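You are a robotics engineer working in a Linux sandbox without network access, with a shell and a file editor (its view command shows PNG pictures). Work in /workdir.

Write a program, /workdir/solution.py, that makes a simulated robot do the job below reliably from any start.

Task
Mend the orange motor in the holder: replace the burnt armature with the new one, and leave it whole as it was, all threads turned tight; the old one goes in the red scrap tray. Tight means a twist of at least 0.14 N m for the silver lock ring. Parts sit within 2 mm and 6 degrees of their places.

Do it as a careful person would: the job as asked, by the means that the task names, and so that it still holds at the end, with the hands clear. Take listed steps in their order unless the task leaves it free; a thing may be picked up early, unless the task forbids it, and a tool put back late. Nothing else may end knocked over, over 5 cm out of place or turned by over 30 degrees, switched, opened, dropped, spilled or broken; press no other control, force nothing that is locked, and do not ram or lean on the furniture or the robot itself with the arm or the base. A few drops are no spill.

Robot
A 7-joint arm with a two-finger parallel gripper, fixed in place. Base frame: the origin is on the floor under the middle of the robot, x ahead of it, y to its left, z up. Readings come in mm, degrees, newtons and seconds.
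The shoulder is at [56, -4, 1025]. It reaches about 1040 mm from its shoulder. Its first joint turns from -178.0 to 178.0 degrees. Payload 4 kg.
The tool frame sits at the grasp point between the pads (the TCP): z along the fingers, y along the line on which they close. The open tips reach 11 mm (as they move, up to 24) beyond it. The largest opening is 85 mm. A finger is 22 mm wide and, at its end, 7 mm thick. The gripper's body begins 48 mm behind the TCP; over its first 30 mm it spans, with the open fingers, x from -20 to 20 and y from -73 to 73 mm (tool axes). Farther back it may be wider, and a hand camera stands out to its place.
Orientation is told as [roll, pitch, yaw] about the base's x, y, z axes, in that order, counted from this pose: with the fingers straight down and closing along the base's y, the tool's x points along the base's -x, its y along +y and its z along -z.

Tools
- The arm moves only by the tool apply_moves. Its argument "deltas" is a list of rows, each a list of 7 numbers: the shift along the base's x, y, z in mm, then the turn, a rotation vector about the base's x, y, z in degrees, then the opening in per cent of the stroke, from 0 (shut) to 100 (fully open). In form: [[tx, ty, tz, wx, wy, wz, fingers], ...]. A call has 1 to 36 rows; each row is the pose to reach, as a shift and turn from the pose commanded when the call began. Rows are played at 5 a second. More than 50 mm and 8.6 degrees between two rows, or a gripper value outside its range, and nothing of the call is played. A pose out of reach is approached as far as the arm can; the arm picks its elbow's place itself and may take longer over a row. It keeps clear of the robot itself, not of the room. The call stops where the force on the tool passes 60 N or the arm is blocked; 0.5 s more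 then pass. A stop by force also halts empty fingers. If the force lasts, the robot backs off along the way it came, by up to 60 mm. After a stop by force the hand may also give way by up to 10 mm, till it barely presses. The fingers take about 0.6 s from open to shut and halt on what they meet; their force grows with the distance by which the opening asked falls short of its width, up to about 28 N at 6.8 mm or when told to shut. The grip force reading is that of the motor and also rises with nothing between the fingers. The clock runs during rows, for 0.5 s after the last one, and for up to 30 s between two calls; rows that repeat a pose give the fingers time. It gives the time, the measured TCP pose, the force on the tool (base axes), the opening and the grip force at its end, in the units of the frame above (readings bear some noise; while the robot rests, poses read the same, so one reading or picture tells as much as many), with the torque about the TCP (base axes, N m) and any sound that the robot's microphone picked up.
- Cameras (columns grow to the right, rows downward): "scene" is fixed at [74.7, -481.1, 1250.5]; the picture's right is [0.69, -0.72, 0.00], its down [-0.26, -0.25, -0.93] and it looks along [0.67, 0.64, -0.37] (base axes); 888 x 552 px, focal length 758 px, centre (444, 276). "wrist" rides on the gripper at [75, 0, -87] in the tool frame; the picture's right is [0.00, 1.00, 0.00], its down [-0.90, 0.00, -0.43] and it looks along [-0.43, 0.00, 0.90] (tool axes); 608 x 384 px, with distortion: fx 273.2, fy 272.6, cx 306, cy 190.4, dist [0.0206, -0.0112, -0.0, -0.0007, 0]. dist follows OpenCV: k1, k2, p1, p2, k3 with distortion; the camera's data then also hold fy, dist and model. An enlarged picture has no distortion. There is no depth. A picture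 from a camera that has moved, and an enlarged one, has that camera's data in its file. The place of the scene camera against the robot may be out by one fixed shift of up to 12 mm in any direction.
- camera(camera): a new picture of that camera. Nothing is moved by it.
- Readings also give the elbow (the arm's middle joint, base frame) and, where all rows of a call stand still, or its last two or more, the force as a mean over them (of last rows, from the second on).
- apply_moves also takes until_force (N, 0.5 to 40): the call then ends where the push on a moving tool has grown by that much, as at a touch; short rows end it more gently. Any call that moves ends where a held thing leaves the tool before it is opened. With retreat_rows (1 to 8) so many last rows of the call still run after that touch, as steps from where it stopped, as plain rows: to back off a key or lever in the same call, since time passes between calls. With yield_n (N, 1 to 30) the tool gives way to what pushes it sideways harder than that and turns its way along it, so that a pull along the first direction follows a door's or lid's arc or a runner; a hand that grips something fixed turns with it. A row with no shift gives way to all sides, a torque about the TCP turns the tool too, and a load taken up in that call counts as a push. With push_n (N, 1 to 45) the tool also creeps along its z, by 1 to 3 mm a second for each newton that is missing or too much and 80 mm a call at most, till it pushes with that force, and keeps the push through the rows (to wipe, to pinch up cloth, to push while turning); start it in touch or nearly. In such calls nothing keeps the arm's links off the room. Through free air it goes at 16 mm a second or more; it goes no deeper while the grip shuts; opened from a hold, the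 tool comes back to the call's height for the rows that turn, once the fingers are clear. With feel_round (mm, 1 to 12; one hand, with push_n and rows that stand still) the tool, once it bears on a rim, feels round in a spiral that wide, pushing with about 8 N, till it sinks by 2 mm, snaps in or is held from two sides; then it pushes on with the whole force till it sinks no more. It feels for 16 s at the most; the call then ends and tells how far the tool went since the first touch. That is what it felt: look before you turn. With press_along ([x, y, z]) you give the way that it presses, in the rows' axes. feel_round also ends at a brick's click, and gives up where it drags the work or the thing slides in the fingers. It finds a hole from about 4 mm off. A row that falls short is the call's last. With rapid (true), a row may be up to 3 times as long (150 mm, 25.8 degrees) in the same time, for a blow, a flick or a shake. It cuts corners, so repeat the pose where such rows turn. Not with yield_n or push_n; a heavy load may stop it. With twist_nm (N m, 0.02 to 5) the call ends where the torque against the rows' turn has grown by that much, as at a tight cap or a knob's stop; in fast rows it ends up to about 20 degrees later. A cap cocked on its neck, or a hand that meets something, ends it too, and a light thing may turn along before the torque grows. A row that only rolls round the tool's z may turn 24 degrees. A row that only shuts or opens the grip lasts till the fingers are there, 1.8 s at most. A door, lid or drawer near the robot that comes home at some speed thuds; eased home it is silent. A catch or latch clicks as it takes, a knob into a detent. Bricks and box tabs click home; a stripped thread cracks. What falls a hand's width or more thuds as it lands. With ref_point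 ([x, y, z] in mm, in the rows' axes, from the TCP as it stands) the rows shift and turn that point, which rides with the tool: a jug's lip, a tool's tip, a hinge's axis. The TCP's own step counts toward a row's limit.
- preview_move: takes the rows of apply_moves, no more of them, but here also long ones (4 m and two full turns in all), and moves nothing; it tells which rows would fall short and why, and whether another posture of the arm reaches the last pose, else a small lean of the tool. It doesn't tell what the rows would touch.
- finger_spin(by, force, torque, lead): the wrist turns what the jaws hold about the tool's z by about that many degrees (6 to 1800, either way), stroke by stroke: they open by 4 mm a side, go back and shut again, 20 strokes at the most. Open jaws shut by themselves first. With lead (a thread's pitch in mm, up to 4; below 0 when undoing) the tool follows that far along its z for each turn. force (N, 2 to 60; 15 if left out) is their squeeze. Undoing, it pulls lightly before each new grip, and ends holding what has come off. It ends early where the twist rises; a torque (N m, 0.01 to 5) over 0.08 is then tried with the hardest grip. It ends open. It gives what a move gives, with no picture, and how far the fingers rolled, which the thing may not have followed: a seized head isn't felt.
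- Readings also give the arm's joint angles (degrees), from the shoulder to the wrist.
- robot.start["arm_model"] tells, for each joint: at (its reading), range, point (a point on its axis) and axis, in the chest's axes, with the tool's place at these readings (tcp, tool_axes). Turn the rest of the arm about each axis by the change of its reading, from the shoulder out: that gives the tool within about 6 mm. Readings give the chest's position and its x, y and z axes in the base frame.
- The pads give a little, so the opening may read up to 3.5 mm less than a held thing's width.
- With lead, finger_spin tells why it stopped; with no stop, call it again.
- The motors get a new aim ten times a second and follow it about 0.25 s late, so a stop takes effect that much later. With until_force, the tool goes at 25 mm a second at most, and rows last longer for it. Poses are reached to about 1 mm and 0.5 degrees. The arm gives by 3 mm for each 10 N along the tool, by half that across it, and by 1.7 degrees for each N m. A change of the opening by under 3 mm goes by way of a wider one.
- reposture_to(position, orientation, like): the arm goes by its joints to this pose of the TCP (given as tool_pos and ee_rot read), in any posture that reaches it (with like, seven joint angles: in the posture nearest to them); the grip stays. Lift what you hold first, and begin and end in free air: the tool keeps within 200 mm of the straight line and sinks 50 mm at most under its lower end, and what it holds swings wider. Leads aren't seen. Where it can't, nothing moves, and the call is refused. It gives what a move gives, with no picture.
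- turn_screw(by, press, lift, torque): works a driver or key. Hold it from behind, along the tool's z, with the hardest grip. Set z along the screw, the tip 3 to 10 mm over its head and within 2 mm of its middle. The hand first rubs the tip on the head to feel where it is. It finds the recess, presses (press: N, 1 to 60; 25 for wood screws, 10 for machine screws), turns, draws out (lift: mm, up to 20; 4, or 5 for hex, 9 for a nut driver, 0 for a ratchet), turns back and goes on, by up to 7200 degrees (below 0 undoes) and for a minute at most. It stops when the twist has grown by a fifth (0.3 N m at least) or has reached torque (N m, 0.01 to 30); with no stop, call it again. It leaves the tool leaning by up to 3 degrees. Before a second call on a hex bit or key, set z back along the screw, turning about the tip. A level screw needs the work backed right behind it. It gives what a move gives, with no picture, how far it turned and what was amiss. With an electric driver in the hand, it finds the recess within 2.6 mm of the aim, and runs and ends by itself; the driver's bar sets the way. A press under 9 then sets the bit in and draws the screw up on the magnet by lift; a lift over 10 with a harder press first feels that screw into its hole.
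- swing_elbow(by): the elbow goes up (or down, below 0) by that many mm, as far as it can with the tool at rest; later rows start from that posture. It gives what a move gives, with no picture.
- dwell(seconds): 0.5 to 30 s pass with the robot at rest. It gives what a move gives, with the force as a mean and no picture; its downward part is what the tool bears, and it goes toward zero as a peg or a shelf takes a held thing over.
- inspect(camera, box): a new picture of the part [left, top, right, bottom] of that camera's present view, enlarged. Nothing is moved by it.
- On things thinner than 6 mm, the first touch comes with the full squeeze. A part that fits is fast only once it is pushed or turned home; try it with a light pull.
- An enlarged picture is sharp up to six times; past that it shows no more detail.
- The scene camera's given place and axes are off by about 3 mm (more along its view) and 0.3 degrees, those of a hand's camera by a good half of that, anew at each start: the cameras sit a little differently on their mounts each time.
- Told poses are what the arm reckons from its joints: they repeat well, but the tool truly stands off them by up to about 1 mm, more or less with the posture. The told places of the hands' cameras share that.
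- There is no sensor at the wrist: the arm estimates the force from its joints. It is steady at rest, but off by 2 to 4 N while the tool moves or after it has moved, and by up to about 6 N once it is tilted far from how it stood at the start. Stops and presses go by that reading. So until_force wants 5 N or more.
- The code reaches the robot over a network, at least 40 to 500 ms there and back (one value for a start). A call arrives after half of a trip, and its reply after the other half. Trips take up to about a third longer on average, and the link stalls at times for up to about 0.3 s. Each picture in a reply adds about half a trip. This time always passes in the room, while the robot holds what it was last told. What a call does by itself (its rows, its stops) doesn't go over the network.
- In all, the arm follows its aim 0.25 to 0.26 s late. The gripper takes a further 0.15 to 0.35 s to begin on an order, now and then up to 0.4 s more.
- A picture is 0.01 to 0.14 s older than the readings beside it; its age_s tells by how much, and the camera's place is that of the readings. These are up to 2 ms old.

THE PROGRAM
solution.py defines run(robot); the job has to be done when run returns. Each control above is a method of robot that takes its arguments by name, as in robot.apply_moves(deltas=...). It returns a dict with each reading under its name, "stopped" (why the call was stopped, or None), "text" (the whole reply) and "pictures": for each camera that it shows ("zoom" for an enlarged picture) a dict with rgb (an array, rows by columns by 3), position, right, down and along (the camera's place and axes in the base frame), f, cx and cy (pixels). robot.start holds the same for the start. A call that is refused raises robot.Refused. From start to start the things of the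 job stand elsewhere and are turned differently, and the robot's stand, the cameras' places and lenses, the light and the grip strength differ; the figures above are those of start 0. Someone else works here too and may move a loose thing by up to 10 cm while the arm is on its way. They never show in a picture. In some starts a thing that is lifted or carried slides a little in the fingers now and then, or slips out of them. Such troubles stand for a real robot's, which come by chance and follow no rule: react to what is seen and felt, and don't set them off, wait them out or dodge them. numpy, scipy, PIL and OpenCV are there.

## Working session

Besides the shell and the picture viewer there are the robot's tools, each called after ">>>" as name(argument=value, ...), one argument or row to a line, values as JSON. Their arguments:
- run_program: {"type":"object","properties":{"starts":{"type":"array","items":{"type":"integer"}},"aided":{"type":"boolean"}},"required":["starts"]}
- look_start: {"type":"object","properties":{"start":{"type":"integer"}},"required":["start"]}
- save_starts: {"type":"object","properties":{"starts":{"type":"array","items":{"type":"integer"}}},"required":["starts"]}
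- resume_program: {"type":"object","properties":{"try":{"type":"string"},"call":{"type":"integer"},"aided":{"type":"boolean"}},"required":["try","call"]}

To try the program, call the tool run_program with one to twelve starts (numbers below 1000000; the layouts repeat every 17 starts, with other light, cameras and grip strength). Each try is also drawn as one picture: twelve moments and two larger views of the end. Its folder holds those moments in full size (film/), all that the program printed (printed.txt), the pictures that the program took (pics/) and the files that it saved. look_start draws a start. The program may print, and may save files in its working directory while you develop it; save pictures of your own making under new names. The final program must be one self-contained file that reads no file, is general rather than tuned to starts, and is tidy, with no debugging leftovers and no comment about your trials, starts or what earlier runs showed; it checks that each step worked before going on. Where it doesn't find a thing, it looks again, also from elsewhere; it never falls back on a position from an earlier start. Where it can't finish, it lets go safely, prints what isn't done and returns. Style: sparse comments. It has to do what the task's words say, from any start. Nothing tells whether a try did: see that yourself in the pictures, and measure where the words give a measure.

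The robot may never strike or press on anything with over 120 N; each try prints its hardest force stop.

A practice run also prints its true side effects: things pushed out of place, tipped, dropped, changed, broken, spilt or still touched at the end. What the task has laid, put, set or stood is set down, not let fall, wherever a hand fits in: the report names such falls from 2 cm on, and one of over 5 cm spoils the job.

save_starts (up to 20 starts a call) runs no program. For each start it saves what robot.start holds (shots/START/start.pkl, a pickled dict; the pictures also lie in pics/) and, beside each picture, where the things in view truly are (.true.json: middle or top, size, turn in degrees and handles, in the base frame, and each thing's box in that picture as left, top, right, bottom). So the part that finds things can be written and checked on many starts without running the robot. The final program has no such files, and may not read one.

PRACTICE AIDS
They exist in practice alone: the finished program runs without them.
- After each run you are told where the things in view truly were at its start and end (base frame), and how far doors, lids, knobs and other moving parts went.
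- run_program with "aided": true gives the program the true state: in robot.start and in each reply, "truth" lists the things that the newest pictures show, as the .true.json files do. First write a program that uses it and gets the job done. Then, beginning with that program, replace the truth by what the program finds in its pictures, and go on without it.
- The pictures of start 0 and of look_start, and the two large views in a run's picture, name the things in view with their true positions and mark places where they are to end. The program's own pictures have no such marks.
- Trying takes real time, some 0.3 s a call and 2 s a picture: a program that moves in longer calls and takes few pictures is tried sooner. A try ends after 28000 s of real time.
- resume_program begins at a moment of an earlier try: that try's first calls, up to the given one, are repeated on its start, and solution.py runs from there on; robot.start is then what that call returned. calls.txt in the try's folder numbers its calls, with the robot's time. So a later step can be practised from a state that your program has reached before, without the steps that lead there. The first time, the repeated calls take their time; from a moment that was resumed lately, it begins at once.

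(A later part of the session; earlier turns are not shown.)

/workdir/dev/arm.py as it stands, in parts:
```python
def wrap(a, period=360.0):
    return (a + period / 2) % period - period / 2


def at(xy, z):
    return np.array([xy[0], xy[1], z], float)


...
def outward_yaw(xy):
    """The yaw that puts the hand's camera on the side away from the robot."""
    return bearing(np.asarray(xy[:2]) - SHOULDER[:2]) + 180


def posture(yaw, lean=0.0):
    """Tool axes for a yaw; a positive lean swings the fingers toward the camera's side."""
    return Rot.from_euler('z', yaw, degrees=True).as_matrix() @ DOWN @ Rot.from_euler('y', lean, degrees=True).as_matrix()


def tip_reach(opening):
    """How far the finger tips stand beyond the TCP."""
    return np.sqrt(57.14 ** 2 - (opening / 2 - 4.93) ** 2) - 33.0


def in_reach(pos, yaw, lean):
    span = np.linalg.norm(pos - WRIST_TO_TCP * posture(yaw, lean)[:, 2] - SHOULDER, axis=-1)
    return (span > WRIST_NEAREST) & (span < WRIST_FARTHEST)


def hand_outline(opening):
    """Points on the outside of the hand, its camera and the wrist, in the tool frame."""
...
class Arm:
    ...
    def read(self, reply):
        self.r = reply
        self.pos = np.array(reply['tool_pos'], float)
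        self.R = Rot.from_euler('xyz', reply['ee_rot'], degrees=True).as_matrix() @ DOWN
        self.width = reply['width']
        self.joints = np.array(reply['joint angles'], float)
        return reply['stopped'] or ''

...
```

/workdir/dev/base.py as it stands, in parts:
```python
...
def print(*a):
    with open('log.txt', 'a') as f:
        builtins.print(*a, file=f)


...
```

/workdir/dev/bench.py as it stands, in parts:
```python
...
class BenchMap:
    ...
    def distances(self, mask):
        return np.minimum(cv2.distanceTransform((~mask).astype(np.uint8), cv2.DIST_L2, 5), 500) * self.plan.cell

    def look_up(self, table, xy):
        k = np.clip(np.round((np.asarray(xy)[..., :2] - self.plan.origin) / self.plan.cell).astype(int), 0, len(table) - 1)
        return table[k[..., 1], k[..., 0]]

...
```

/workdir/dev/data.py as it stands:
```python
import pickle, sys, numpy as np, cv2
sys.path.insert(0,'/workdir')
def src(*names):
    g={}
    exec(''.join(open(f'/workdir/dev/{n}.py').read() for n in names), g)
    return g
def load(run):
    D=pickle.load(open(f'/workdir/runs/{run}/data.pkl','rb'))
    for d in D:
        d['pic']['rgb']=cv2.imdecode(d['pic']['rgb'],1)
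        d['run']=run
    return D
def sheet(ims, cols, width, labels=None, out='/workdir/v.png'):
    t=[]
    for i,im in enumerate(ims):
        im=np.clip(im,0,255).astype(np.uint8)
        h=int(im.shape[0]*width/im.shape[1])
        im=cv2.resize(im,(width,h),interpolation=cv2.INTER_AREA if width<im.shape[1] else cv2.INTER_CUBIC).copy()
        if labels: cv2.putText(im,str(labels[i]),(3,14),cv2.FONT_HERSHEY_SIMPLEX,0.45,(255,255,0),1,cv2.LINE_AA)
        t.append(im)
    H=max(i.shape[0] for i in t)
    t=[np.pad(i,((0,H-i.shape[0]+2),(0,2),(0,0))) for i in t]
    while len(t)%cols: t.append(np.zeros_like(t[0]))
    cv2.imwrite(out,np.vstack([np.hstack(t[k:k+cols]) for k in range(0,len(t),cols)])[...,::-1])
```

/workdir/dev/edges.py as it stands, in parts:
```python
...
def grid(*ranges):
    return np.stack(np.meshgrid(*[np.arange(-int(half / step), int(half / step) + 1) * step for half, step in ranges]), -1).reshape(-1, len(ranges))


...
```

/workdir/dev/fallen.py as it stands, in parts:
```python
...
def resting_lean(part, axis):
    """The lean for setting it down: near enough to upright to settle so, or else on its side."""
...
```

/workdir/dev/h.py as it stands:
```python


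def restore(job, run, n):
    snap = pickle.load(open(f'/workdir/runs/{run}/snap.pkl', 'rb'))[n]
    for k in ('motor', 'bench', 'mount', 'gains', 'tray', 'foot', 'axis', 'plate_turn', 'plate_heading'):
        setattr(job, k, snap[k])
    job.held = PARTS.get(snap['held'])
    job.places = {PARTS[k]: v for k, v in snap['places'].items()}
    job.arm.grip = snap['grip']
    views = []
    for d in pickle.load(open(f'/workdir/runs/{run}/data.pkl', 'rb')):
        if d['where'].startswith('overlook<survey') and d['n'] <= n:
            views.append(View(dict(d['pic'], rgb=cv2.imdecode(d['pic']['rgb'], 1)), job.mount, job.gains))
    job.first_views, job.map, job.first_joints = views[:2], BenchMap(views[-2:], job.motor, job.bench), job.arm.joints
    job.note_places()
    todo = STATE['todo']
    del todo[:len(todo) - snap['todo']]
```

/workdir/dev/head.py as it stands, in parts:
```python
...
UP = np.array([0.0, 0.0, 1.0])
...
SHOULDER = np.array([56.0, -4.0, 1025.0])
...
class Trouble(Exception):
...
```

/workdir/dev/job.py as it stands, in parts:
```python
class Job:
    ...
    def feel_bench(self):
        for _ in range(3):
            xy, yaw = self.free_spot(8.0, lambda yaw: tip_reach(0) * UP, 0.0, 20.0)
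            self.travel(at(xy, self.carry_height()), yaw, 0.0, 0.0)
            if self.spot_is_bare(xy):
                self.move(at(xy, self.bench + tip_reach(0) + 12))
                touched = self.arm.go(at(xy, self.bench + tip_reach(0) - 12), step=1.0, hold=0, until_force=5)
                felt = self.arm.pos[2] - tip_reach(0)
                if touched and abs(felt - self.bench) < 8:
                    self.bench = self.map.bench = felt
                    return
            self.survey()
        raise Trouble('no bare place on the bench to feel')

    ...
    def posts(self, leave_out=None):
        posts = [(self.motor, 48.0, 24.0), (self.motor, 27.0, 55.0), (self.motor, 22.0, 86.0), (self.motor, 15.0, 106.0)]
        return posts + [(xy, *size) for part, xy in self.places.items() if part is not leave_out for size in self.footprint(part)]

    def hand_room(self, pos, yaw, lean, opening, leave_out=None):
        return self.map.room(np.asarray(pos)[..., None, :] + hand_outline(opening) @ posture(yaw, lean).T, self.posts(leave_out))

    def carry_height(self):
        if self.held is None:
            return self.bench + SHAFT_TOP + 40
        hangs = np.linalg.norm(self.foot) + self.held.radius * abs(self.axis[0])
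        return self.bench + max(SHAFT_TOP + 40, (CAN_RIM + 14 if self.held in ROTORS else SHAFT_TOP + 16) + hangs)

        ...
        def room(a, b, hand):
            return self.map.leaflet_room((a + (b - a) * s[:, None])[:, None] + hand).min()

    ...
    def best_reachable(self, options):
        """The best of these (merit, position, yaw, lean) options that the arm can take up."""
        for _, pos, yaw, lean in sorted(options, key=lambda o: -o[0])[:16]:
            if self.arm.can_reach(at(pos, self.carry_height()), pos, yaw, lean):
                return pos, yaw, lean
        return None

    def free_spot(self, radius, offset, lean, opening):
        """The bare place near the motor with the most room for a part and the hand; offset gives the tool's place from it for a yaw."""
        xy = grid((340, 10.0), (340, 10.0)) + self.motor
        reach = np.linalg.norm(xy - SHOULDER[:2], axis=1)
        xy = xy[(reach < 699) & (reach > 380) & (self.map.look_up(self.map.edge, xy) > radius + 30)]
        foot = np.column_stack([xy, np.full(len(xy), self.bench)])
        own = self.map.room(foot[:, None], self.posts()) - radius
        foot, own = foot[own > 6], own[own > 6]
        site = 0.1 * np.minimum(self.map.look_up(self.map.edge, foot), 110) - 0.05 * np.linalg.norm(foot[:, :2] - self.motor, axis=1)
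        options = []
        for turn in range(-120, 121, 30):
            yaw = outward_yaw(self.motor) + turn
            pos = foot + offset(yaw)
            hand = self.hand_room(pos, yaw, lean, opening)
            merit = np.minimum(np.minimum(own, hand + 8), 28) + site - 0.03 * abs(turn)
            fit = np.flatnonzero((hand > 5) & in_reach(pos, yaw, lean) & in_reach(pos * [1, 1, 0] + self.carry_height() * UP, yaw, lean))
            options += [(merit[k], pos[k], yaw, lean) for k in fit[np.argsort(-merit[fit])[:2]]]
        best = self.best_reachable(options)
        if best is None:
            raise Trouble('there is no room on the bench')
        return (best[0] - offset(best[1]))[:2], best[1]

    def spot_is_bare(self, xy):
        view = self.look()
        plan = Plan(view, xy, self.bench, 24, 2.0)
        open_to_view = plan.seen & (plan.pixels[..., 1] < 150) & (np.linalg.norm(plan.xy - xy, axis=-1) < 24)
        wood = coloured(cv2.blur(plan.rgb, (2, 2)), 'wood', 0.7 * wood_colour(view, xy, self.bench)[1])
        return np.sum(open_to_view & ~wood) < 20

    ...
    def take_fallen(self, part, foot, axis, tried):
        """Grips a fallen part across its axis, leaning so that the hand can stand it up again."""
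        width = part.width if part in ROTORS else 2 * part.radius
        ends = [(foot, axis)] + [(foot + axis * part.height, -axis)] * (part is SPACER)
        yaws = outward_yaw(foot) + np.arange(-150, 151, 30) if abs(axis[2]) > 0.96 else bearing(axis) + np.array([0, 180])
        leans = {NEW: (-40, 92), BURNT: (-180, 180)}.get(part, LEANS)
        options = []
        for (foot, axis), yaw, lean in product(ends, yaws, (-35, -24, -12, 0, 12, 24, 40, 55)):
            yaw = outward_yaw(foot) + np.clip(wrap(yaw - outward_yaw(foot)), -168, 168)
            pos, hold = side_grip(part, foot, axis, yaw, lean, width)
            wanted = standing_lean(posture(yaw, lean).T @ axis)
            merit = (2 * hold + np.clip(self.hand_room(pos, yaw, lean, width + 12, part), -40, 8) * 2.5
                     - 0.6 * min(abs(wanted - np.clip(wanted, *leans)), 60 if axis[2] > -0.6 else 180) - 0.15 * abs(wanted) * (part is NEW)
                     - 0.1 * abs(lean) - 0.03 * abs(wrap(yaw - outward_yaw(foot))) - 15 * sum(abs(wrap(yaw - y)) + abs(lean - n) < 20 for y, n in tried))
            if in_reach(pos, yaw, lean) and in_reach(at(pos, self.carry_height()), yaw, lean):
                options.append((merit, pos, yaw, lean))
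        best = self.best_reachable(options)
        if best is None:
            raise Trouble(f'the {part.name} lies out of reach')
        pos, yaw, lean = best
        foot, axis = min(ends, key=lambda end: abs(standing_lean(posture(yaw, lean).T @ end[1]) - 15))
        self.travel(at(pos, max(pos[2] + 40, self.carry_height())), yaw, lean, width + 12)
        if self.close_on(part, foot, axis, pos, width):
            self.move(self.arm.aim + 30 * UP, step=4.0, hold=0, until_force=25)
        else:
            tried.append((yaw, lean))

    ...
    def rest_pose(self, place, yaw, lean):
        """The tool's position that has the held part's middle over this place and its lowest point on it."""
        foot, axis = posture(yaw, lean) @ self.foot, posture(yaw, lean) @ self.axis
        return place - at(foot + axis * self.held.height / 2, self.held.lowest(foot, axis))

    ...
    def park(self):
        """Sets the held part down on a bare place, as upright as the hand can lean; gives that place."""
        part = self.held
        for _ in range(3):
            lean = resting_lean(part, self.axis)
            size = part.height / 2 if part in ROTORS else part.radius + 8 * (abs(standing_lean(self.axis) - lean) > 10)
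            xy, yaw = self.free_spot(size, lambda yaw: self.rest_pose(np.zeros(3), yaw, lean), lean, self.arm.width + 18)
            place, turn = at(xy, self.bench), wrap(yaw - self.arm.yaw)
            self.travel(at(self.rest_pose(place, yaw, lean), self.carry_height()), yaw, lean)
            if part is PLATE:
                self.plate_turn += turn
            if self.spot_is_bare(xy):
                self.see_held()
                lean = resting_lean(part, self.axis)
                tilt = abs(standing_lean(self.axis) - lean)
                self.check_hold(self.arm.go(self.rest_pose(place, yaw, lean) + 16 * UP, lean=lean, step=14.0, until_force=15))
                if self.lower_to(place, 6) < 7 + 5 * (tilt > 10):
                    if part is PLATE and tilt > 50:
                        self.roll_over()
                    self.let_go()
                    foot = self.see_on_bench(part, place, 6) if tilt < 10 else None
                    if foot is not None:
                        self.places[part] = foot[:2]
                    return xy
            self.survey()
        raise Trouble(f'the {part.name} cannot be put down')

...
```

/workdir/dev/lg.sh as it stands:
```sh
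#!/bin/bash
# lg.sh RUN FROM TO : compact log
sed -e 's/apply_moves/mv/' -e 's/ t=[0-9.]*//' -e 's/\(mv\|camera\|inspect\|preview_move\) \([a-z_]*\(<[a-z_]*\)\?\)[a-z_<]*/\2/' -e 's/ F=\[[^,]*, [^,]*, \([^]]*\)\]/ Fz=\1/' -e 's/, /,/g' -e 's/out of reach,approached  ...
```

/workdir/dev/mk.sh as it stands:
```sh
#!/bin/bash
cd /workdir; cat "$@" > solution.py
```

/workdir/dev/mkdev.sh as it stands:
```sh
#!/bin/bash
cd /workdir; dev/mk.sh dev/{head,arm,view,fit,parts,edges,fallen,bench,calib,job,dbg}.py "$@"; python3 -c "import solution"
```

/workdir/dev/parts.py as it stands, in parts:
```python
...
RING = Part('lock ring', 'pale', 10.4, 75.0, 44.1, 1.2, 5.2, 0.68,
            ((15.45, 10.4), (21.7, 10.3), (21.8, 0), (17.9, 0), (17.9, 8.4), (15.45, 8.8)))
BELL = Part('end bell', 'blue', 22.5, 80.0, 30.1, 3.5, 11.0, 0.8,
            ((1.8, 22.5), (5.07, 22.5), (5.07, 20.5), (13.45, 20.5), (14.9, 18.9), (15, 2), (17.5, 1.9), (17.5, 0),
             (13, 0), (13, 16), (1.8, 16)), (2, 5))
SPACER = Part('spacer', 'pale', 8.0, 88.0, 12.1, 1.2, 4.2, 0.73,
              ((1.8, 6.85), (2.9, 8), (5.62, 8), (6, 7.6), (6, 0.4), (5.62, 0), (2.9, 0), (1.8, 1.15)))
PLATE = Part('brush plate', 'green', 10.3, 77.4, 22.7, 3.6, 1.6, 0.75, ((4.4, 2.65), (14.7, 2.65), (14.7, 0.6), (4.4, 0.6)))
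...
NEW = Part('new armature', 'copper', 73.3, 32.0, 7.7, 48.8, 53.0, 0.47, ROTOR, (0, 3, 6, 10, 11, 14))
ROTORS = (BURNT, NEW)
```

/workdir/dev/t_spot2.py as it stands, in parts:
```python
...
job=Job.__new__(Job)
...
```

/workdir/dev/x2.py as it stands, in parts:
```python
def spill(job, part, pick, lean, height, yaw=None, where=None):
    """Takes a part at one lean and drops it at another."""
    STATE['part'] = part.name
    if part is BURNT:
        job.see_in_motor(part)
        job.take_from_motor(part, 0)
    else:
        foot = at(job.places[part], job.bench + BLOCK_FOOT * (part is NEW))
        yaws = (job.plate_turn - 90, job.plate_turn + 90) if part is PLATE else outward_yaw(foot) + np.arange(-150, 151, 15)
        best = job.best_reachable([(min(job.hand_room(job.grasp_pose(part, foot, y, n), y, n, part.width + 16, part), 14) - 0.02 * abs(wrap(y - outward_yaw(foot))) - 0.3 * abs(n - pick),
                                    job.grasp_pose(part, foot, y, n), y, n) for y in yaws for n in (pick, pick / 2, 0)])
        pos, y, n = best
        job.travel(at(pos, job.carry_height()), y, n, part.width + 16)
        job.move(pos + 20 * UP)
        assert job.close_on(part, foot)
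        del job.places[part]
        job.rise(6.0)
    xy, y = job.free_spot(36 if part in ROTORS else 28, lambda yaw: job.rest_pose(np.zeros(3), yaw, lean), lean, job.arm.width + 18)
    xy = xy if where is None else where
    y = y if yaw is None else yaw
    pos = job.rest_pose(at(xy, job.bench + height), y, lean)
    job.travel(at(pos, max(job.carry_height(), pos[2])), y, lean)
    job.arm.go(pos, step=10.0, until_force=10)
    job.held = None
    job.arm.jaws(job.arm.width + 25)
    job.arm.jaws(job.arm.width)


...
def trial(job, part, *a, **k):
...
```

```bash
cd /workdir; cat >> dev/t_spot2.py <<'EOF'
m=job.map
im=m.plan.rgb.copy()
o=im.copy(); o[m.clutter<0.1]=[255,0,0]; o[m.tall<0.1]=[0,0,255]; o[~m.top]*=0.3
for f in foot: 
    c=((f[:2]-m.plan.origin)/m.plan.cell).astype(int); o[c[1],c[0]]=[0,255,0]
for p,xy in job.places.items():
    c=((xy-m.plan.origin)/m.plan.cell).astype(int); cv2.circle(o,tuple(map(int,c)),int(p.radius/2),(255,255,0),1)
sheet([im[::-1],o[::-1]],2,700)
H=hand_outline(48)@posture(0,62).T+job.rest_pose(np.zeros(3),0,62)
print(H[np.argsort(H[:,2])[:30]].round(0))
EOF
python3 dev/t_spot2.py | tail -30
```

```text
[[  4. -25.   8.]
 [  4.  23.   8.]
 [  4. -33.   8.]
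 [  4.  31.   8.]
 [  9. -39.  11.]
 [  9.  37.  11.]
 [ -1.  23.  18.]
 [ -1. -25.  18.]
 [ -1. -33.  18.]
 [ -1.  31.  18.]
 [  4. -39.  21.]
 [  4.  37.  21.]
 [ 36. -40.  25.]
 [ 36.  38.  25.]
 [ 45. -55.  26.]
 [ 45.  53.  26.]
 [142. -21.  27.]
 [142.  19.  27.]
 [ -6. -33.  28.]
 [ -6.  31.  28.]
 [ -6.  23.  28.]
 [ -6. -25.  28.]
 [ 58.  56.  29.]
 [ 58. -58.  29.]
 [101. -26.  30.]
 [101.  24.  30.]
 [ -1.  37.  31.]
 [ -1. -39.  31.]
 [ 69. -26.  33.]
 [ 69.  24.  33.]]
```

View /workdir/v.png

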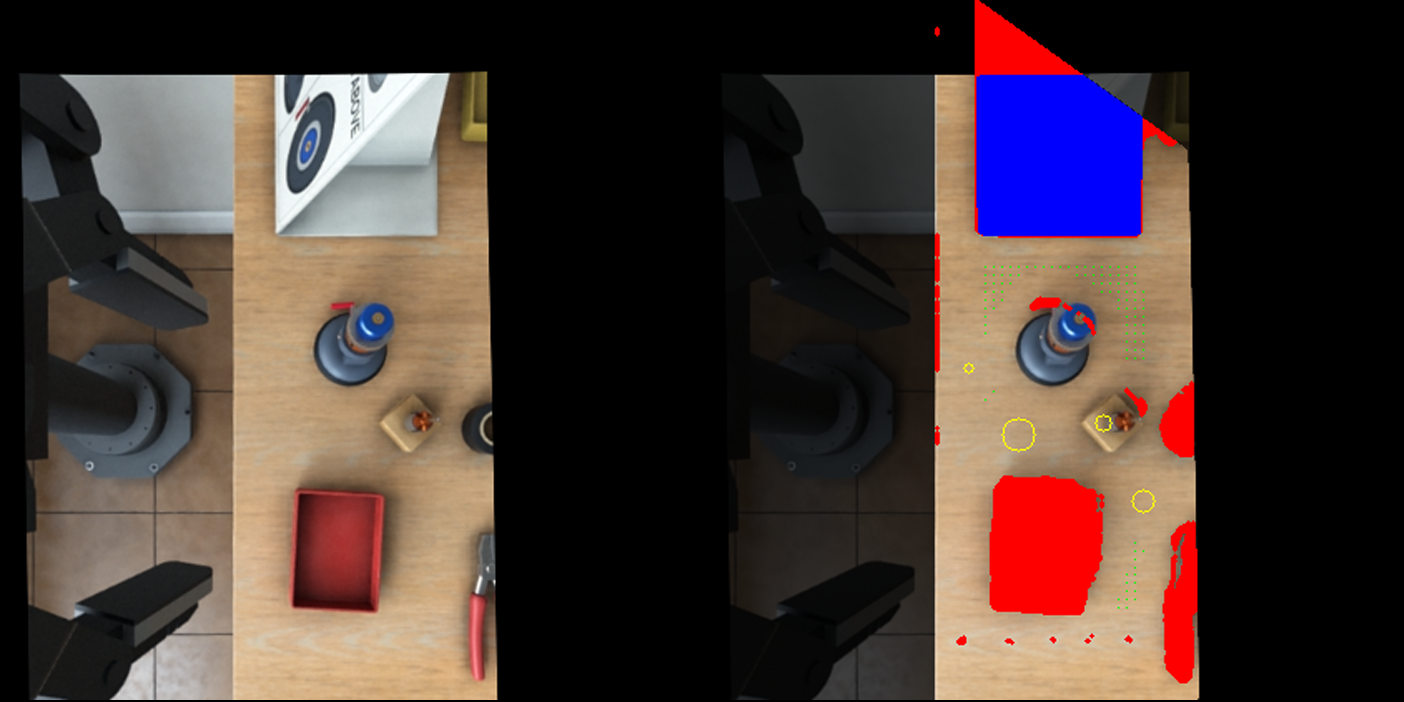

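```bash
cd /workdir; python3 - <<'EOF'
import re
p='dev/job.py'; s=open(p).read()
old=s[s.index("    def free_spot("):s.index("    def spot_is_bare(")]
new='''    def free_spot(self, radius, offset, lean, opening):
        """The bare place near the motor with most room for a part and the hand, which leans less than asked only if it must.

        offset gives the tool's position from that place for a yaw and a lean."""
        xy = grid((340, 10.0), (340, 10.0)) + self.motor
        reach = np.linalg.norm(xy - SHOULDER[:2], axis=1)
        xy = xy[(reach < 699) & (reach > 380) & (self.map.look_up(self.map.edge, xy) > radius + 30)]
        foot = np.column_stack([xy, np.full(len(xy), self.bench)])
        own = self.map.room(foot[:, None], self.posts()) - radius
        foot, own = foot[own > 6], own[own > 6]
        site = 0.1 * np.minimum(self.map.look_up(self.map.edge, foot), 110) - 0.05 * np.linalg.norm(foot[:, :2] - self.motor, axis=1)
        for lean in np.linspace(lean, 0, 1 + int(abs(lean) / 6)):
            options = []
            for turn in range(-150, 151, 15) if abs(lean) > 15 else range(-120, 121, 30):
                yaw = outward_yaw(self.motor) + turn
                pos = foot + offset(yaw, lean)
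                fit = np.flatnonzero(in_reach(pos, yaw, lean) & in_reach(pos * [1, 1, 0] + self.carry_height() * UP, yaw, lean))
                hand = self.hand_room(pos[fit], yaw, lean, opening)
                merit = np.minimum(np.minimum(own[fit], hand + 8), 28) + site[fit] - 0.03 * abs(turn) - 100 * (hand < 5)
                options += [(merit[k], pos[fit[k]], yaw, lean) for k in np.argsort(-merit)[:2] if hand[k] >= 5]
            best = self.best_reachable(options)
            if best:
                return (best[0] - offset(*best[1:]))[:2], *best[1:]
        raise Trouble('there is no room on the bench')

'''
s=s.replace(old,new)
s=s.replace("xy, yaw = self.free_spot(8.0, lambda yaw: tip_reach(0) * UP, 0.0, 20.0)","xy, yaw, _ = self.free_spot(8.0, lambda yaw, lean: tip_reach(0) * UP, 0.0, 20.0)")
old=s[s.index("            lean = resting_lean(part, self.axis)\n            size"):s.index("            place, turn = at(xy, self.bench)")]
new='''            lean = resting_lean(part, self.axis)
            size = part.height / 2 if part in ROTORS else part.radius + 8 * (abs(lean) > 25)
            xy, yaw, lean = self.free_spot(size, partial(self.rest_pose, np.zeros(3)), lean, self.arm.width + 18)
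'''
s=s.replace(old,new)
s=s.replace('''                lean = resting_lean(part, self.axis)
                tilt =''','''                lean = np.clip(resting_lean(part, self.axis), min(lean, -15), max(lean, 15))
                tilt =''')
open(p,'w').write(s)
p='dev/x2.py'; s=open(p).read()
s=s.replace("xy, y = job.free_spot(36 if part in ROTORS else 28, lambda yaw: job.rest_pose(np.zeros(3), yaw, lean), lean, job.arm.width + 18)",
 "xy, y, lean = job.free_spot(36 if part in ROTORS else 26, partial(job.rest_pose, np.zeros(3)), lean, job.arm.width + 18)")
open(p,'w').write(s)
EOF
cat > dev/x3.py <<'EOF'


def dev_main(job, todo):
    restore(job, '018_start120', 104)
    trial(job, BELL, -30, 55, 6)
    trial(job, SPACER, -24, 55, 5)
EOF
dev/mkdev.sh dev/h.py dev/x2.py dev/x3.py
```

```text
(no output)
```

>>> resume_program(
  try="018_start120",
  call=104,
  aided=true,
)

```text
start 120: the program ran to its end; ended at 638 s after 108 calls; force stops 0; side effects: none; picture: runs/021_start120/film.png
truly, at the start (base frame, mm): new armature middle [646.0, -83.0, 802.0], turned -56.0 degrees; blue end bell middle [580.0, 5.0, 851.0], turned -90.0 degrees; silver lock ring middle [580.0, 5.0, 840.0], turned -90.0 degrees; red scrap tray top [560.0, -230.0, 764.0], turned -93.0 degrees; red scrap tray middle [560.0, -230.0, 772.0], turned -93.0 degrees; beech block middle [646.0, -83.0, 770.0], turned -48.0 degrees; insulating tape middle [745.0, -90.0, 769.0], turned 90.0 degrees
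truly, at the end (base frame, mm): new armature middle [646.0, -83.0, 802.0], turned -56.0 degrees; green brush plate middle [690.0, -175.0, 765.0], turned -89.0 degrees; cream shaft spacer middle [686.0, -208.0, 764.0], turned 179.0 degrees; blue end bell middle [511.0, -43.0, 771.0], turned -139.0 degrees; silver lock ring middle [541.0, -95.0, 765.0], turned 30.0 degrees; burnt armature middle [580.0, 5.0, 829.0], turned -90.0 degrees; red scrap tray top [560.0, -230.0, 764.0], turned -93.0 degrees; beech block middle [646.0, -83.0, 770.0], turned -48.0 degrees; red scrap tray middle [560.0, -230.0, 772.0], turned -93.0 degrees; insulating tape middle [745.0, -90.0, 769.0], turned 90.0 degrees
truly, parts that move: flat parts box lid turns from 0 (shut) to 170 (open) degrees: -0 at the start, -0 to -0 on the way, -0 at the end
```

```bash
cd /workdir; dev/lg.sh 021_start120 0 999 200 | grep -v "would fall short" | sed -e 's/ q=\[[^]]*\]//' | cut -c1-190
```

```text
0 start  [None] pos=[451.8,-107.9,1051.9] rot=[0.1,24.8,-179.2] Fz=-2.2 w=85.1 MOVED new armature [646.0,-83.0,802.0] yaw -56.0 tilt 0 MOVED brush plate [690.0,-175.0,765.0
   > best_reachable [] [[684.33,13.51,787.7],107.62,-30]
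9 travel [end bell] pos=[683.9,13.3,905.6] rot=[-0.4,-29.6,108.0] Fz=-0.5 w=46.5
10  [end bell] pos=[684.5,13.6,807.7] rot=[-0.1,-29.7,107.5] Fz=-0.7 w=46.5
11 close_on [end bell] pos=[684.3,14.2,787.6] rot=[-0.1,-29.7,107.5] Fz=1.6 w=46.5
12 close_on [end bell] pos=[684.4,14.1,787.8] rot=[-0.1,-29.7,107.5] Fz=1.2 w=30.0
13 rise [end bell] pos=[684.2,13.6,920.2] rot=[-0.2,-29.7,107.5] Fz=-0.5 w=30.0 HELD end bell [-1.4,-0.0,19.5] tilt 0
   > best_reachable [] [[689.95,19.35,791.08],270.96,55.0]
   > free_spot [] [[689.69,34.73],270.96,55.0]
15 travel [end bell] pos=[687.8,18.0,920.2] rot=[0.1,25.2,-146.7] Fz=0.4 w=30.0 HELD end bell [-1.8,-0.5,19.3] tilt 55
16 travel [end bell] pos=[689.5,19.7,919.8] rot=[0.1,54.9,-89.0] Fz=1.3 w=30.0 HELD end bell [-0.3,-0.3,20.1] tilt 85
17  [end bell] pos=[689.8,19.9,796.7] rot=[0.1,54.9,-89.1] Fz=-0.7 w=30.0 HELD end bell [-1.1,-0.6,20.5] tilt 85
18  [end bell] pos=[689.8,19.9,796.8] rot=[0.1,54.9,-89.0] Fz=-0.5 w=54.8 MOVED end bell [689.0,-5.0,771.0] yaw -71.0 tilt 180
19  [end bell] pos=[689.8,19.9,796.8] rot=[0.1,54.9,-89.1] Fz=-0.2 w=54.8
20 rise<travel [end bell] pos=[690.2,20.0,906.0] rot=[0.2,54.8,-89.0] Fz=0.0 w=54.8
21 travel<overlook [end bell] pos=[450.2,-37.1,1052.4] rot=[0.0,25.2,-179.0] Fz=-0.7 w=84.8
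22 overlook [end bell]
===== dropped end bell [689.0,-5.0,771.0] tilt 180 places None
23 travel<overlook [end bell] pos=[449.2,22.4,1051.9] rot=[0.0,25.2,-179.0] Fz=0.1 w=84.8 MOVED leaflet [586.0,352.0,893.0] yaw -90.0 tilt 0
24 overlook<survey [end bell]
25 travel<overlook [end bell] pos=[450.9,-107.7,1052.3] rot=[0.0,25.2,-179.0] Fz=-0.5 w=84.8
26 overlook<survey [end bell]
   > clues ['end bell'] [[695.19,-5.77],[694.69,-1.77],[753.19,-264.77],[753.69,-265.77],[750.19,-91.77],[750.19,-89.77]]
27 travel<hover_by [end bell] pos=[655.9,-5.6,904.8] rot=[-0.1,12.0,179.8] Fz=-0.3 w=39.9
28 examine<search [end bell]
29 examine<search [end bell] pos=[655.4,39.4,905.4] rot=[-0.1,12.0,179.8] Fz=-1.5 w=39.9
30 examine<search [end bell]
   > fit_fallen ['end bell'] [[688.86,-5.49,780.15],[0.01,-0.0,-1.0],0.79]
   > identify ['end bell'] [[688.86,-5.49,780.15],[0.01,-0.0,-1.0]]
   > best_reachable [] [[688.9,-11.66,784.05],89.87,-35]
32 travel<take_fallen [end bell] pos=[688.7,-11.5,905.4] rot=[-0.3,-35.1,89.8] Fz=2.0 w=47.2
33 close_on<take_fallen [end bell] pos=[688.6,-12.1,807.3] rot=[-0.2,-35.1,89.8] Fz=1.1 w=47.2
34 close_on<take_fallen [end bell] pos=[689.2,-11.9,783.9] rot=[-0.2,-35.0,89.8] Fz=2.0 w=47.2
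35 close_on<take_fallen [end bell] pos=[689.2,-11.9,785.4] rot=[-0.1,-35.1,89.8] Fz=2.5 w=34.6
36 take_fallen<recover [end bell] pos=[689.0,-12.4,814.5] rot=[-0.1,-35.1,89.8] Fz=-1.0 w=34.6 HELD end bell [2.3,0.1,16.1] tilt 179
   > best_reachable [] [[491.69,40.31,783.99],240.96,54.85]
   > free_spot [] [[499.69,54.73],240.96,54.85]
40 rise<travel [end bell] pos=[689.2,-12.1,905.5] rot=[0.0,-35.0,89.8] Fz=-0.9 w=34.6 HELD end bell [2.5,0.2,15.9] tilt 179
41 travel<park [end bell] pos=[557.2,22.9,905.5] rot=[0.0,24.9,-169.4] Fz=-1.6 w=34.6 HELD end bell [2.9,-0.4,15.1] tilt 120
42 travel<park [end bell] pos=[491.7,39.2,905.7] rot=[-0.1,54.7,-119.0] Fz=-0.9 w=34.6 HELD end bell [2.8,-0.7,15.5] tilt 90
43 spot_is_bare<park [end bell]
   > spot_is_bare [] True
44 see_held<park [end bell]
   > fit_held end bell shift [-0.34,-1.07,-2.24] pitch -0.53 match 0.88
45 park<recover [end bell] pos=[493.4,42.2,800.2] rot=[-0.1,54.7,-119.0] Fz=-1.1 w=34.6 HELD end bell [3.3,-0.4,15.3] tilt 90
46 lower_to<park [end bell] pos=[494.0,41.8,784.0] rot=[-0.1,54.7,-119.0] Fz=-1.0 w=34.6 !! stopped in row 15: TOUCH HELD end bell [2.6,-1.1,15.8] tilt 91
   > lower_to [] -0.34
47 let_go<park [end bell] pos=[494.0,41.9,784.0] rot=[0.0,54.7,-119.0] Fz=-1.6 w=48.8 MOVED end bell [497.0,58.0,776.0] yaw 134.0 tilt 99
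48 let_go<park [end bell] pos=[493.4,41.7,814.3] rot=[0.0,54.7,-119.0] Fz=-2.3 w=48.8
49 rise<travel [end bell] pos=[493.1,42.0,905.6] rot=[0.0,54.6,-119.0] Fz=-1.6 w=48.8
50 travel<hover_by [end bell] pos=[459.9,49.8,905.0] rot=[0.0,12.1,-172.5] Fz=-0.2 w=39.6
51 examine<recover [end bell]
52 examine<recover [end bell] pos=[466.1,4.7,905.5] rot=[-0.1,12.1,-172.5] Fz=0.1 w=39.6
53 examine<recover [end bell]
   > fit_fallen ['end bell'] [[490.19,48.85,776.78],[0.54,0.82,-0.17],0.72]
   > identify ['end bell'] [[490.19,48.85,776.78],[0.54,0.82,-0.17]]
   > best_reachable [] [[504.07,69.93,785.87],236.63,-35]
55 travel<take_fallen [end bell] pos=[504.1,70.1,905.5] rot=[0.1,-34.8,-123.5] Fz=1.9 w=46.9
56 close_on<take_fallen [end bell] pos=[504.3,70.1,857.5] rot=[0.1,-34.4,-123.0] Fz=2.5 w=46.9 !! stopped in row 18: TOUCH MOVED leaflet [603.0,351.0,893.0] yaw -86.0 tilt 0
57 rise<travel [end bell] pos=[503.9,70.3,906.4] rot=[-0.1,-34.9,-123.4] Fz=2.3 w=46.9
58 travel<hover_by [end bell] pos=[449.9,44.0,905.9] rot=[0.0,12.2,-172.8] Fz=-0.6 w=39.6
59 examine<recover [end bell]
60 examine<recover [end bell] pos=[444.7,88.8,905.8] rot=[0.0,12.2,-172.8] Fz=-0.5 w=39.6
61 examine<recover [end bell]
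   > fit_fallen ['end bell'] [[490.22,48.63,778.49],[0.54,0.82,-0.18],0.72]
   > identify ['end bell'] [[490.22,48.63,778.49],[0.54,0.82,-0.18]]
   > best_reachable [] [[500.16,63.69,786.45],236.58,-12]
63 travel<take_fallen [end bell] pos=[500.3,63.5,905.6] rot=[0.2,-12.1,-123.5] Fz=0.2 w=46.9
64 close_on<take_fallen [end bell] pos=[500.6,63.3,807.4] rot=[0.2,-12.1,-123.6] Fz=-0.6 w=46.9
65 close_on<take_fallen [end bell] pos=[500.6,64.0,786.4] rot=[0.2,-12.1,-123.6] Fz=1.1 w=46.9
66 close_on<take_fallen [end bell] pos=[500.7,64.0,786.5] rot=[0.2,-12.1,-123.6] Fz=1.5 w=29.7
67 take_fallen<recover [end bell] pos=[499.9,63.3,817.0] rot=[0.2,-12.1,-123.6] Fz=0.8 w=29.7 HELD end bell [-4.3,-0.4,11.2] tilt 99
   > best_reachable [] [[507.85,-52.65,787.93],255.96,62.0]
   > free_spot [] [[509.69,-45.27],255.96,62.0]
69 rise<travel [end bell] pos=[500.3,64.4,919.5] rot=[0.2,-12.0,-123.6] Fz=1.0 w=29.7 HELD end bell [-4.5,-0.6,11.7] tilt 99
70 travel<park [end bell] pos=[507.3,-52.6,919.3] rot=[0.3,62.0,-104.0] Fz=-2.0 w=29.7 HELD end bell [-4.1,-0.5,12.1] tilt 25
71 spot_is_bare<park [end bell]
   > spot_is_bare [] True
72 see_held<park [end bell]
   > fit_held end bell shift [-0.84,-0.39,0.3] pitch 1.58 match 1.03
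73 park<recover [end bell] pos=[507.5,-53.8,804.2] rot=[0.3,62.0,-104.0] Fz=-1.4 w=29.7 HELD end bell [-4.4,-0.5,11.3] tilt 25
74 lower_to<park [end bell] pos=[507.4,-54.1,786.9] rot=[0.4,62.0,-104.0] Fz=0.1 w=29.7 !! stopped in row 15: TOUCH HELD end bell [-4.0,-0.5,11.5] tilt 25
   > lower_to [] -1.14
75 let_go<park [end bell] pos=[508.2,-53.4,786.9] rot=[0.4,62.0,-103.9] Fz=-0.8 w=43.6 MOVED end bell [511.0,-43.0,771.0] yaw -139.0 tilt 0
76 let_go<park [end bell] pos=[508.0,-54.3,817.6] rot=[0.4,62.0,-103.9] Fz=-1.1 w=43.6
77 rise<travel [end bell] pos=[508.0,-54.4,905.5] rot=[0.5,62.0,-103.9] Fz=-1.5 w=43.6
78 travel<hover_by [end bell] pos=[470.3,-41.7,905.0] rot=[0.1,12.1,174.9] Fz=-0.2 w=39.6
79 examine<recover [end bell]
80 examine<recover [end bell] pos=[473.7,3.2,905.2] rot=[0.0,12.1,174.9] Fz=-0.7 w=39.6
81 examine<recover [end bell]
   > fit_fallen ['end bell'] [[510.24,-42.96,760.19],[0.01,0.0,1.0],0.79]
   > identify ['end bell'] [[510.24,-42.96,760.19],[0.01,0.0,1.0]]
82 travel<overlook [end bell] pos=[450.2,-37.1,1052.4] rot=[-0.1,24.8,-178.9] Fz=-0.5 w=85.1
83 overlook [end bell]
===== recovered end bell [511.0,-43.0,771.0] tilt 0 places [510.24,-42.96]
   > best_reachable [] [[485.02,-18.35,786.54],148.42,-12.0]
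85 travel [spacer] pos=[484.8,-18.1,905.4] rot=[-0.1,-11.9,148.3] Fz=0.6 w=28.4
86  [spacer] pos=[485.0,-18.2,806.4] rot=[-0.1,-11.9,148.3] Fz=1.3 w=28.4
87 close_on [spacer] pos=[485.1,-18.4,786.4] rot=[-0.1,-11.9,148.3] Fz=1.4 w=28.4
88 close_on [spacer] pos=[485.2,-18.5,786.5] rot=[-0.1,-11.9,148.3] Fz=1.3 w=11.9
89 rise [spacer] pos=[485.6,-18.6,909.9] rot=[-0.1,-11.9,148.3] Fz=0.0 w=11.9 HELD spacer [-1.0,-0.6,23.6] tilt 0
   > best_reachable [] [[684.2,-207.26,780.64],75.96,55.0]
   > free_spot [] [[679.69,-225.27],75.96,55.0]
91 travel [spacer] pos=[684.3,-207.8,909.0] rot=[-0.2,54.8,75.7] Fz=-0.1 w=11.9 HELD spacer [-0.4,-0.0,22.0] tilt 67
92  [spacer] pos=[684.6,-207.1,786.2] rot=[-0.2,54.8,75.7] Fz=0.4 w=11.9 HELD spacer [-0.1,0.1,22.7] tilt 67
93  [spacer] pos=[684.7,-207.1,786.3] rot=[-0.2,54.8,75.7] Fz=0.7 w=37.0 MOVED spacer [686.0,-208.0,764.0] yaw 179.0 tilt 180
94  [spacer] pos=[684.7,-207.2,786.3] rot=[-0.2,54.8,75.7] Fz=0.8 w=37.0
95 rise<travel [spacer] pos=[684.4,-207.4,905.7] rot=[-0.3,54.7,75.6] Fz=0.9 w=37.0
96 travel<overlook [spacer] pos=[450.1,-37.4,1052.0] rot=[-0.2,25.1,-179.0] Fz=-1.7 w=85.1
97 overlook [spacer]
===== dropped spacer [686.0,-208.0,764.0] tilt 180 places None
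98 travel<overlook [spacer] pos=[449.3,22.4,1052.1] rot=[0.0,25.1,-179.1] Fz=-0.9 w=85.1
99 overlook<survey [spacer]
100 travel<overlook [spacer] pos=[451.3,-107.7,1052.3] rot=[0.0,25.1,-179.1] Fz=-0.2 w=85.1
101 overlook<survey [spacer]
   > clues ['spacer'] [[685.69,-206.27],[685.69,-206.27],[530.69,255.73],[549.19,153.23],[514.69,315.23],[527.69,213.73],[529.69,234.73],[650.19,261.23],[523.69,403.23],[753.19,-264.27],[753
102 travel<hover_by [spacer] pos=[647.4,-193.9,905.1] rot=[0.3,12.1,162.6] Fz=-0.3 w=39.9
103 examine<search [spacer]
104 examine<search [spacer] pos=[661.0,-151.1,905.6] rot=[0.2,12.1,162.1] Fz=-0.7 w=39.9
105 examine<search [spacer]
   > fit_fallen ['spacer'] [[685.58,-208.48,760.12],[0.02,0.0,1.0],0.79]
   > identify ['spacer'] [[685.58,-208.48,760.12],[0.02,0.0,1.0]]
106 travel<overlook [spacer] pos=[450.3,-37.4,1051.8] rot=[0.0,25.2,-179.1] Fz=-1.0 w=85.1
107 overlook [spacer]
===== recovered spacer [686.0,-208.0,764.0] tilt 180 places [685.58,-208.48]
DONE
```

View /workdir/runs/021_start120/film.png

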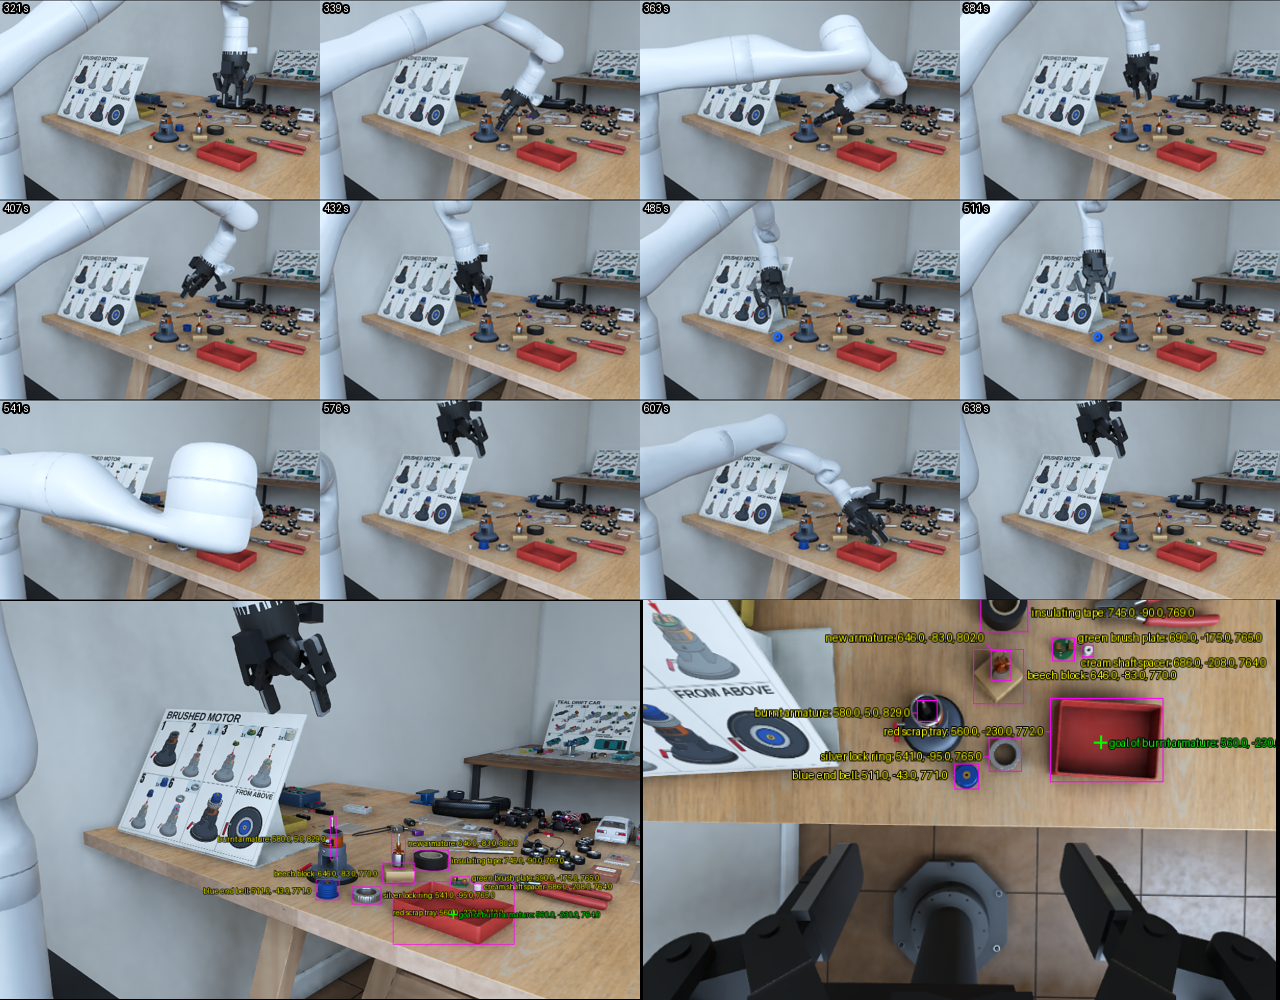

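```bash
cd /workdir; python3 - <<'EOF'
p='dev/bench.py'; s=open(p).read()
s=s.replace('''        return np.minimum(cv2.distanceTransform((~mask).astype(np.uint8), cv2.DIST_L2, 5), 500) * self.plan.cell
''','''        outside, inside = (cv2.distanceTransform(m.astype(np.uint8), cv2.DIST_L2, 5).clip(0, 500) for m in (~mask, mask))
        return (outside - inside) * self.plan.cell
''')
open(p,'w').write(s)
p='dev/job.py'; s=open(p).read()
old=s[s.index("            merit = (2 * hold + np.clip("):s.index("            if in_reach(pos, yaw, lean) and in_reach(at(pos, self.carry_height()), yaw, lean):\n                options.append((merit")]
new='''            room = self.hand_room(pos, yaw, lean, width + 12, part)
            merit = (2 * hold + 2 * min(room, 8) + 8 * min(room - 2, 0)
                     - 0.6 * min(abs(wanted - np.clip(wanted, *leans)), 60 if axis[2] > -0.6 else 180) - 0.15 * abs(wanted) * (part is NEW)
                     - 0.1 * abs(lean) - 0.03 * abs(wrap(yaw - outward_yaw(foot))) - 15 * sum(abs(wrap(yaw - y)) + abs(lean - n) < 20 for y, n in tried))
'''
s=s.replace(old,new)
open(p,'w').write(s)
EOF
cat > dev/x3.py <<'EOF'


def dev_main(job, todo):
    restore(job, '018_start120', 104)
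    trial(job, RING, -30, 62, 8)
    trial(job, PLATE, -30, 62, 6)
EOF
dev/mkdev.sh dev/h.py dev/x2.py dev/x3.py
```

```text
(no output)
```

>>> resume_program(
  try="018_start120",
  call=104,
  aided=true,
)

```text
start 120: the program ran to its end; ended at 1110 s after 288 calls; force stops 0; side effects: none; picture: runs/022_start120/film.png
truly, at the start (base frame, mm): new armature middle [646.0, -83.0, 802.0], turned -56.0 degrees; blue end bell middle [580.0, 5.0, 851.0], turned -90.0 degrees; silver lock ring middle [580.0, 5.0, 840.0], turned -90.0 degrees; red scrap tray top [560.0, -230.0, 764.0], turned -93.0 degrees; red scrap tray middle [560.0, -230.0, 772.0], turned -93.0 degrees; beech block middle [646.0, -83.0, 770.0], turned -48.0 degrees; insulating tape middle [745.0, -90.0, 769.0], turned 90.0 degrees
truly, at the end (base frame, mm): new armature middle [646.0, -83.0, 802.0], turned -56.0 degrees; green brush plate middle [569.0, -69.0, 765.0], turned 1.0 degrees; cream shaft spacer middle [481.0, -15.0, 764.0], turned -134.0 degrees; blue end bell middle [681.0, 25.0, 771.0], turned -90.0 degrees; silver lock ring middle [519.0, 112.0, 765.0], turned -7.0 degrees; burnt armature middle [580.0, 5.0, 829.0], turned -90.0 degrees; red scrap tray top [560.0, -230.0, 764.0], turned -93.0 degrees; beech block middle [646.0, -83.0, 770.0], turned -48.0 degrees; red scrap tray middle [560.0, -230.0, 772.0], turned -93.0 degrees; insulating tape middle [745.0, -90.0, 769.0], turned 90.0 degrees
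truly, parts that move: flat parts box lid turns from 0 (shut) to 170 (open) degrees: -0 at the start, -0 to -0 on the way, -0 at the end
```

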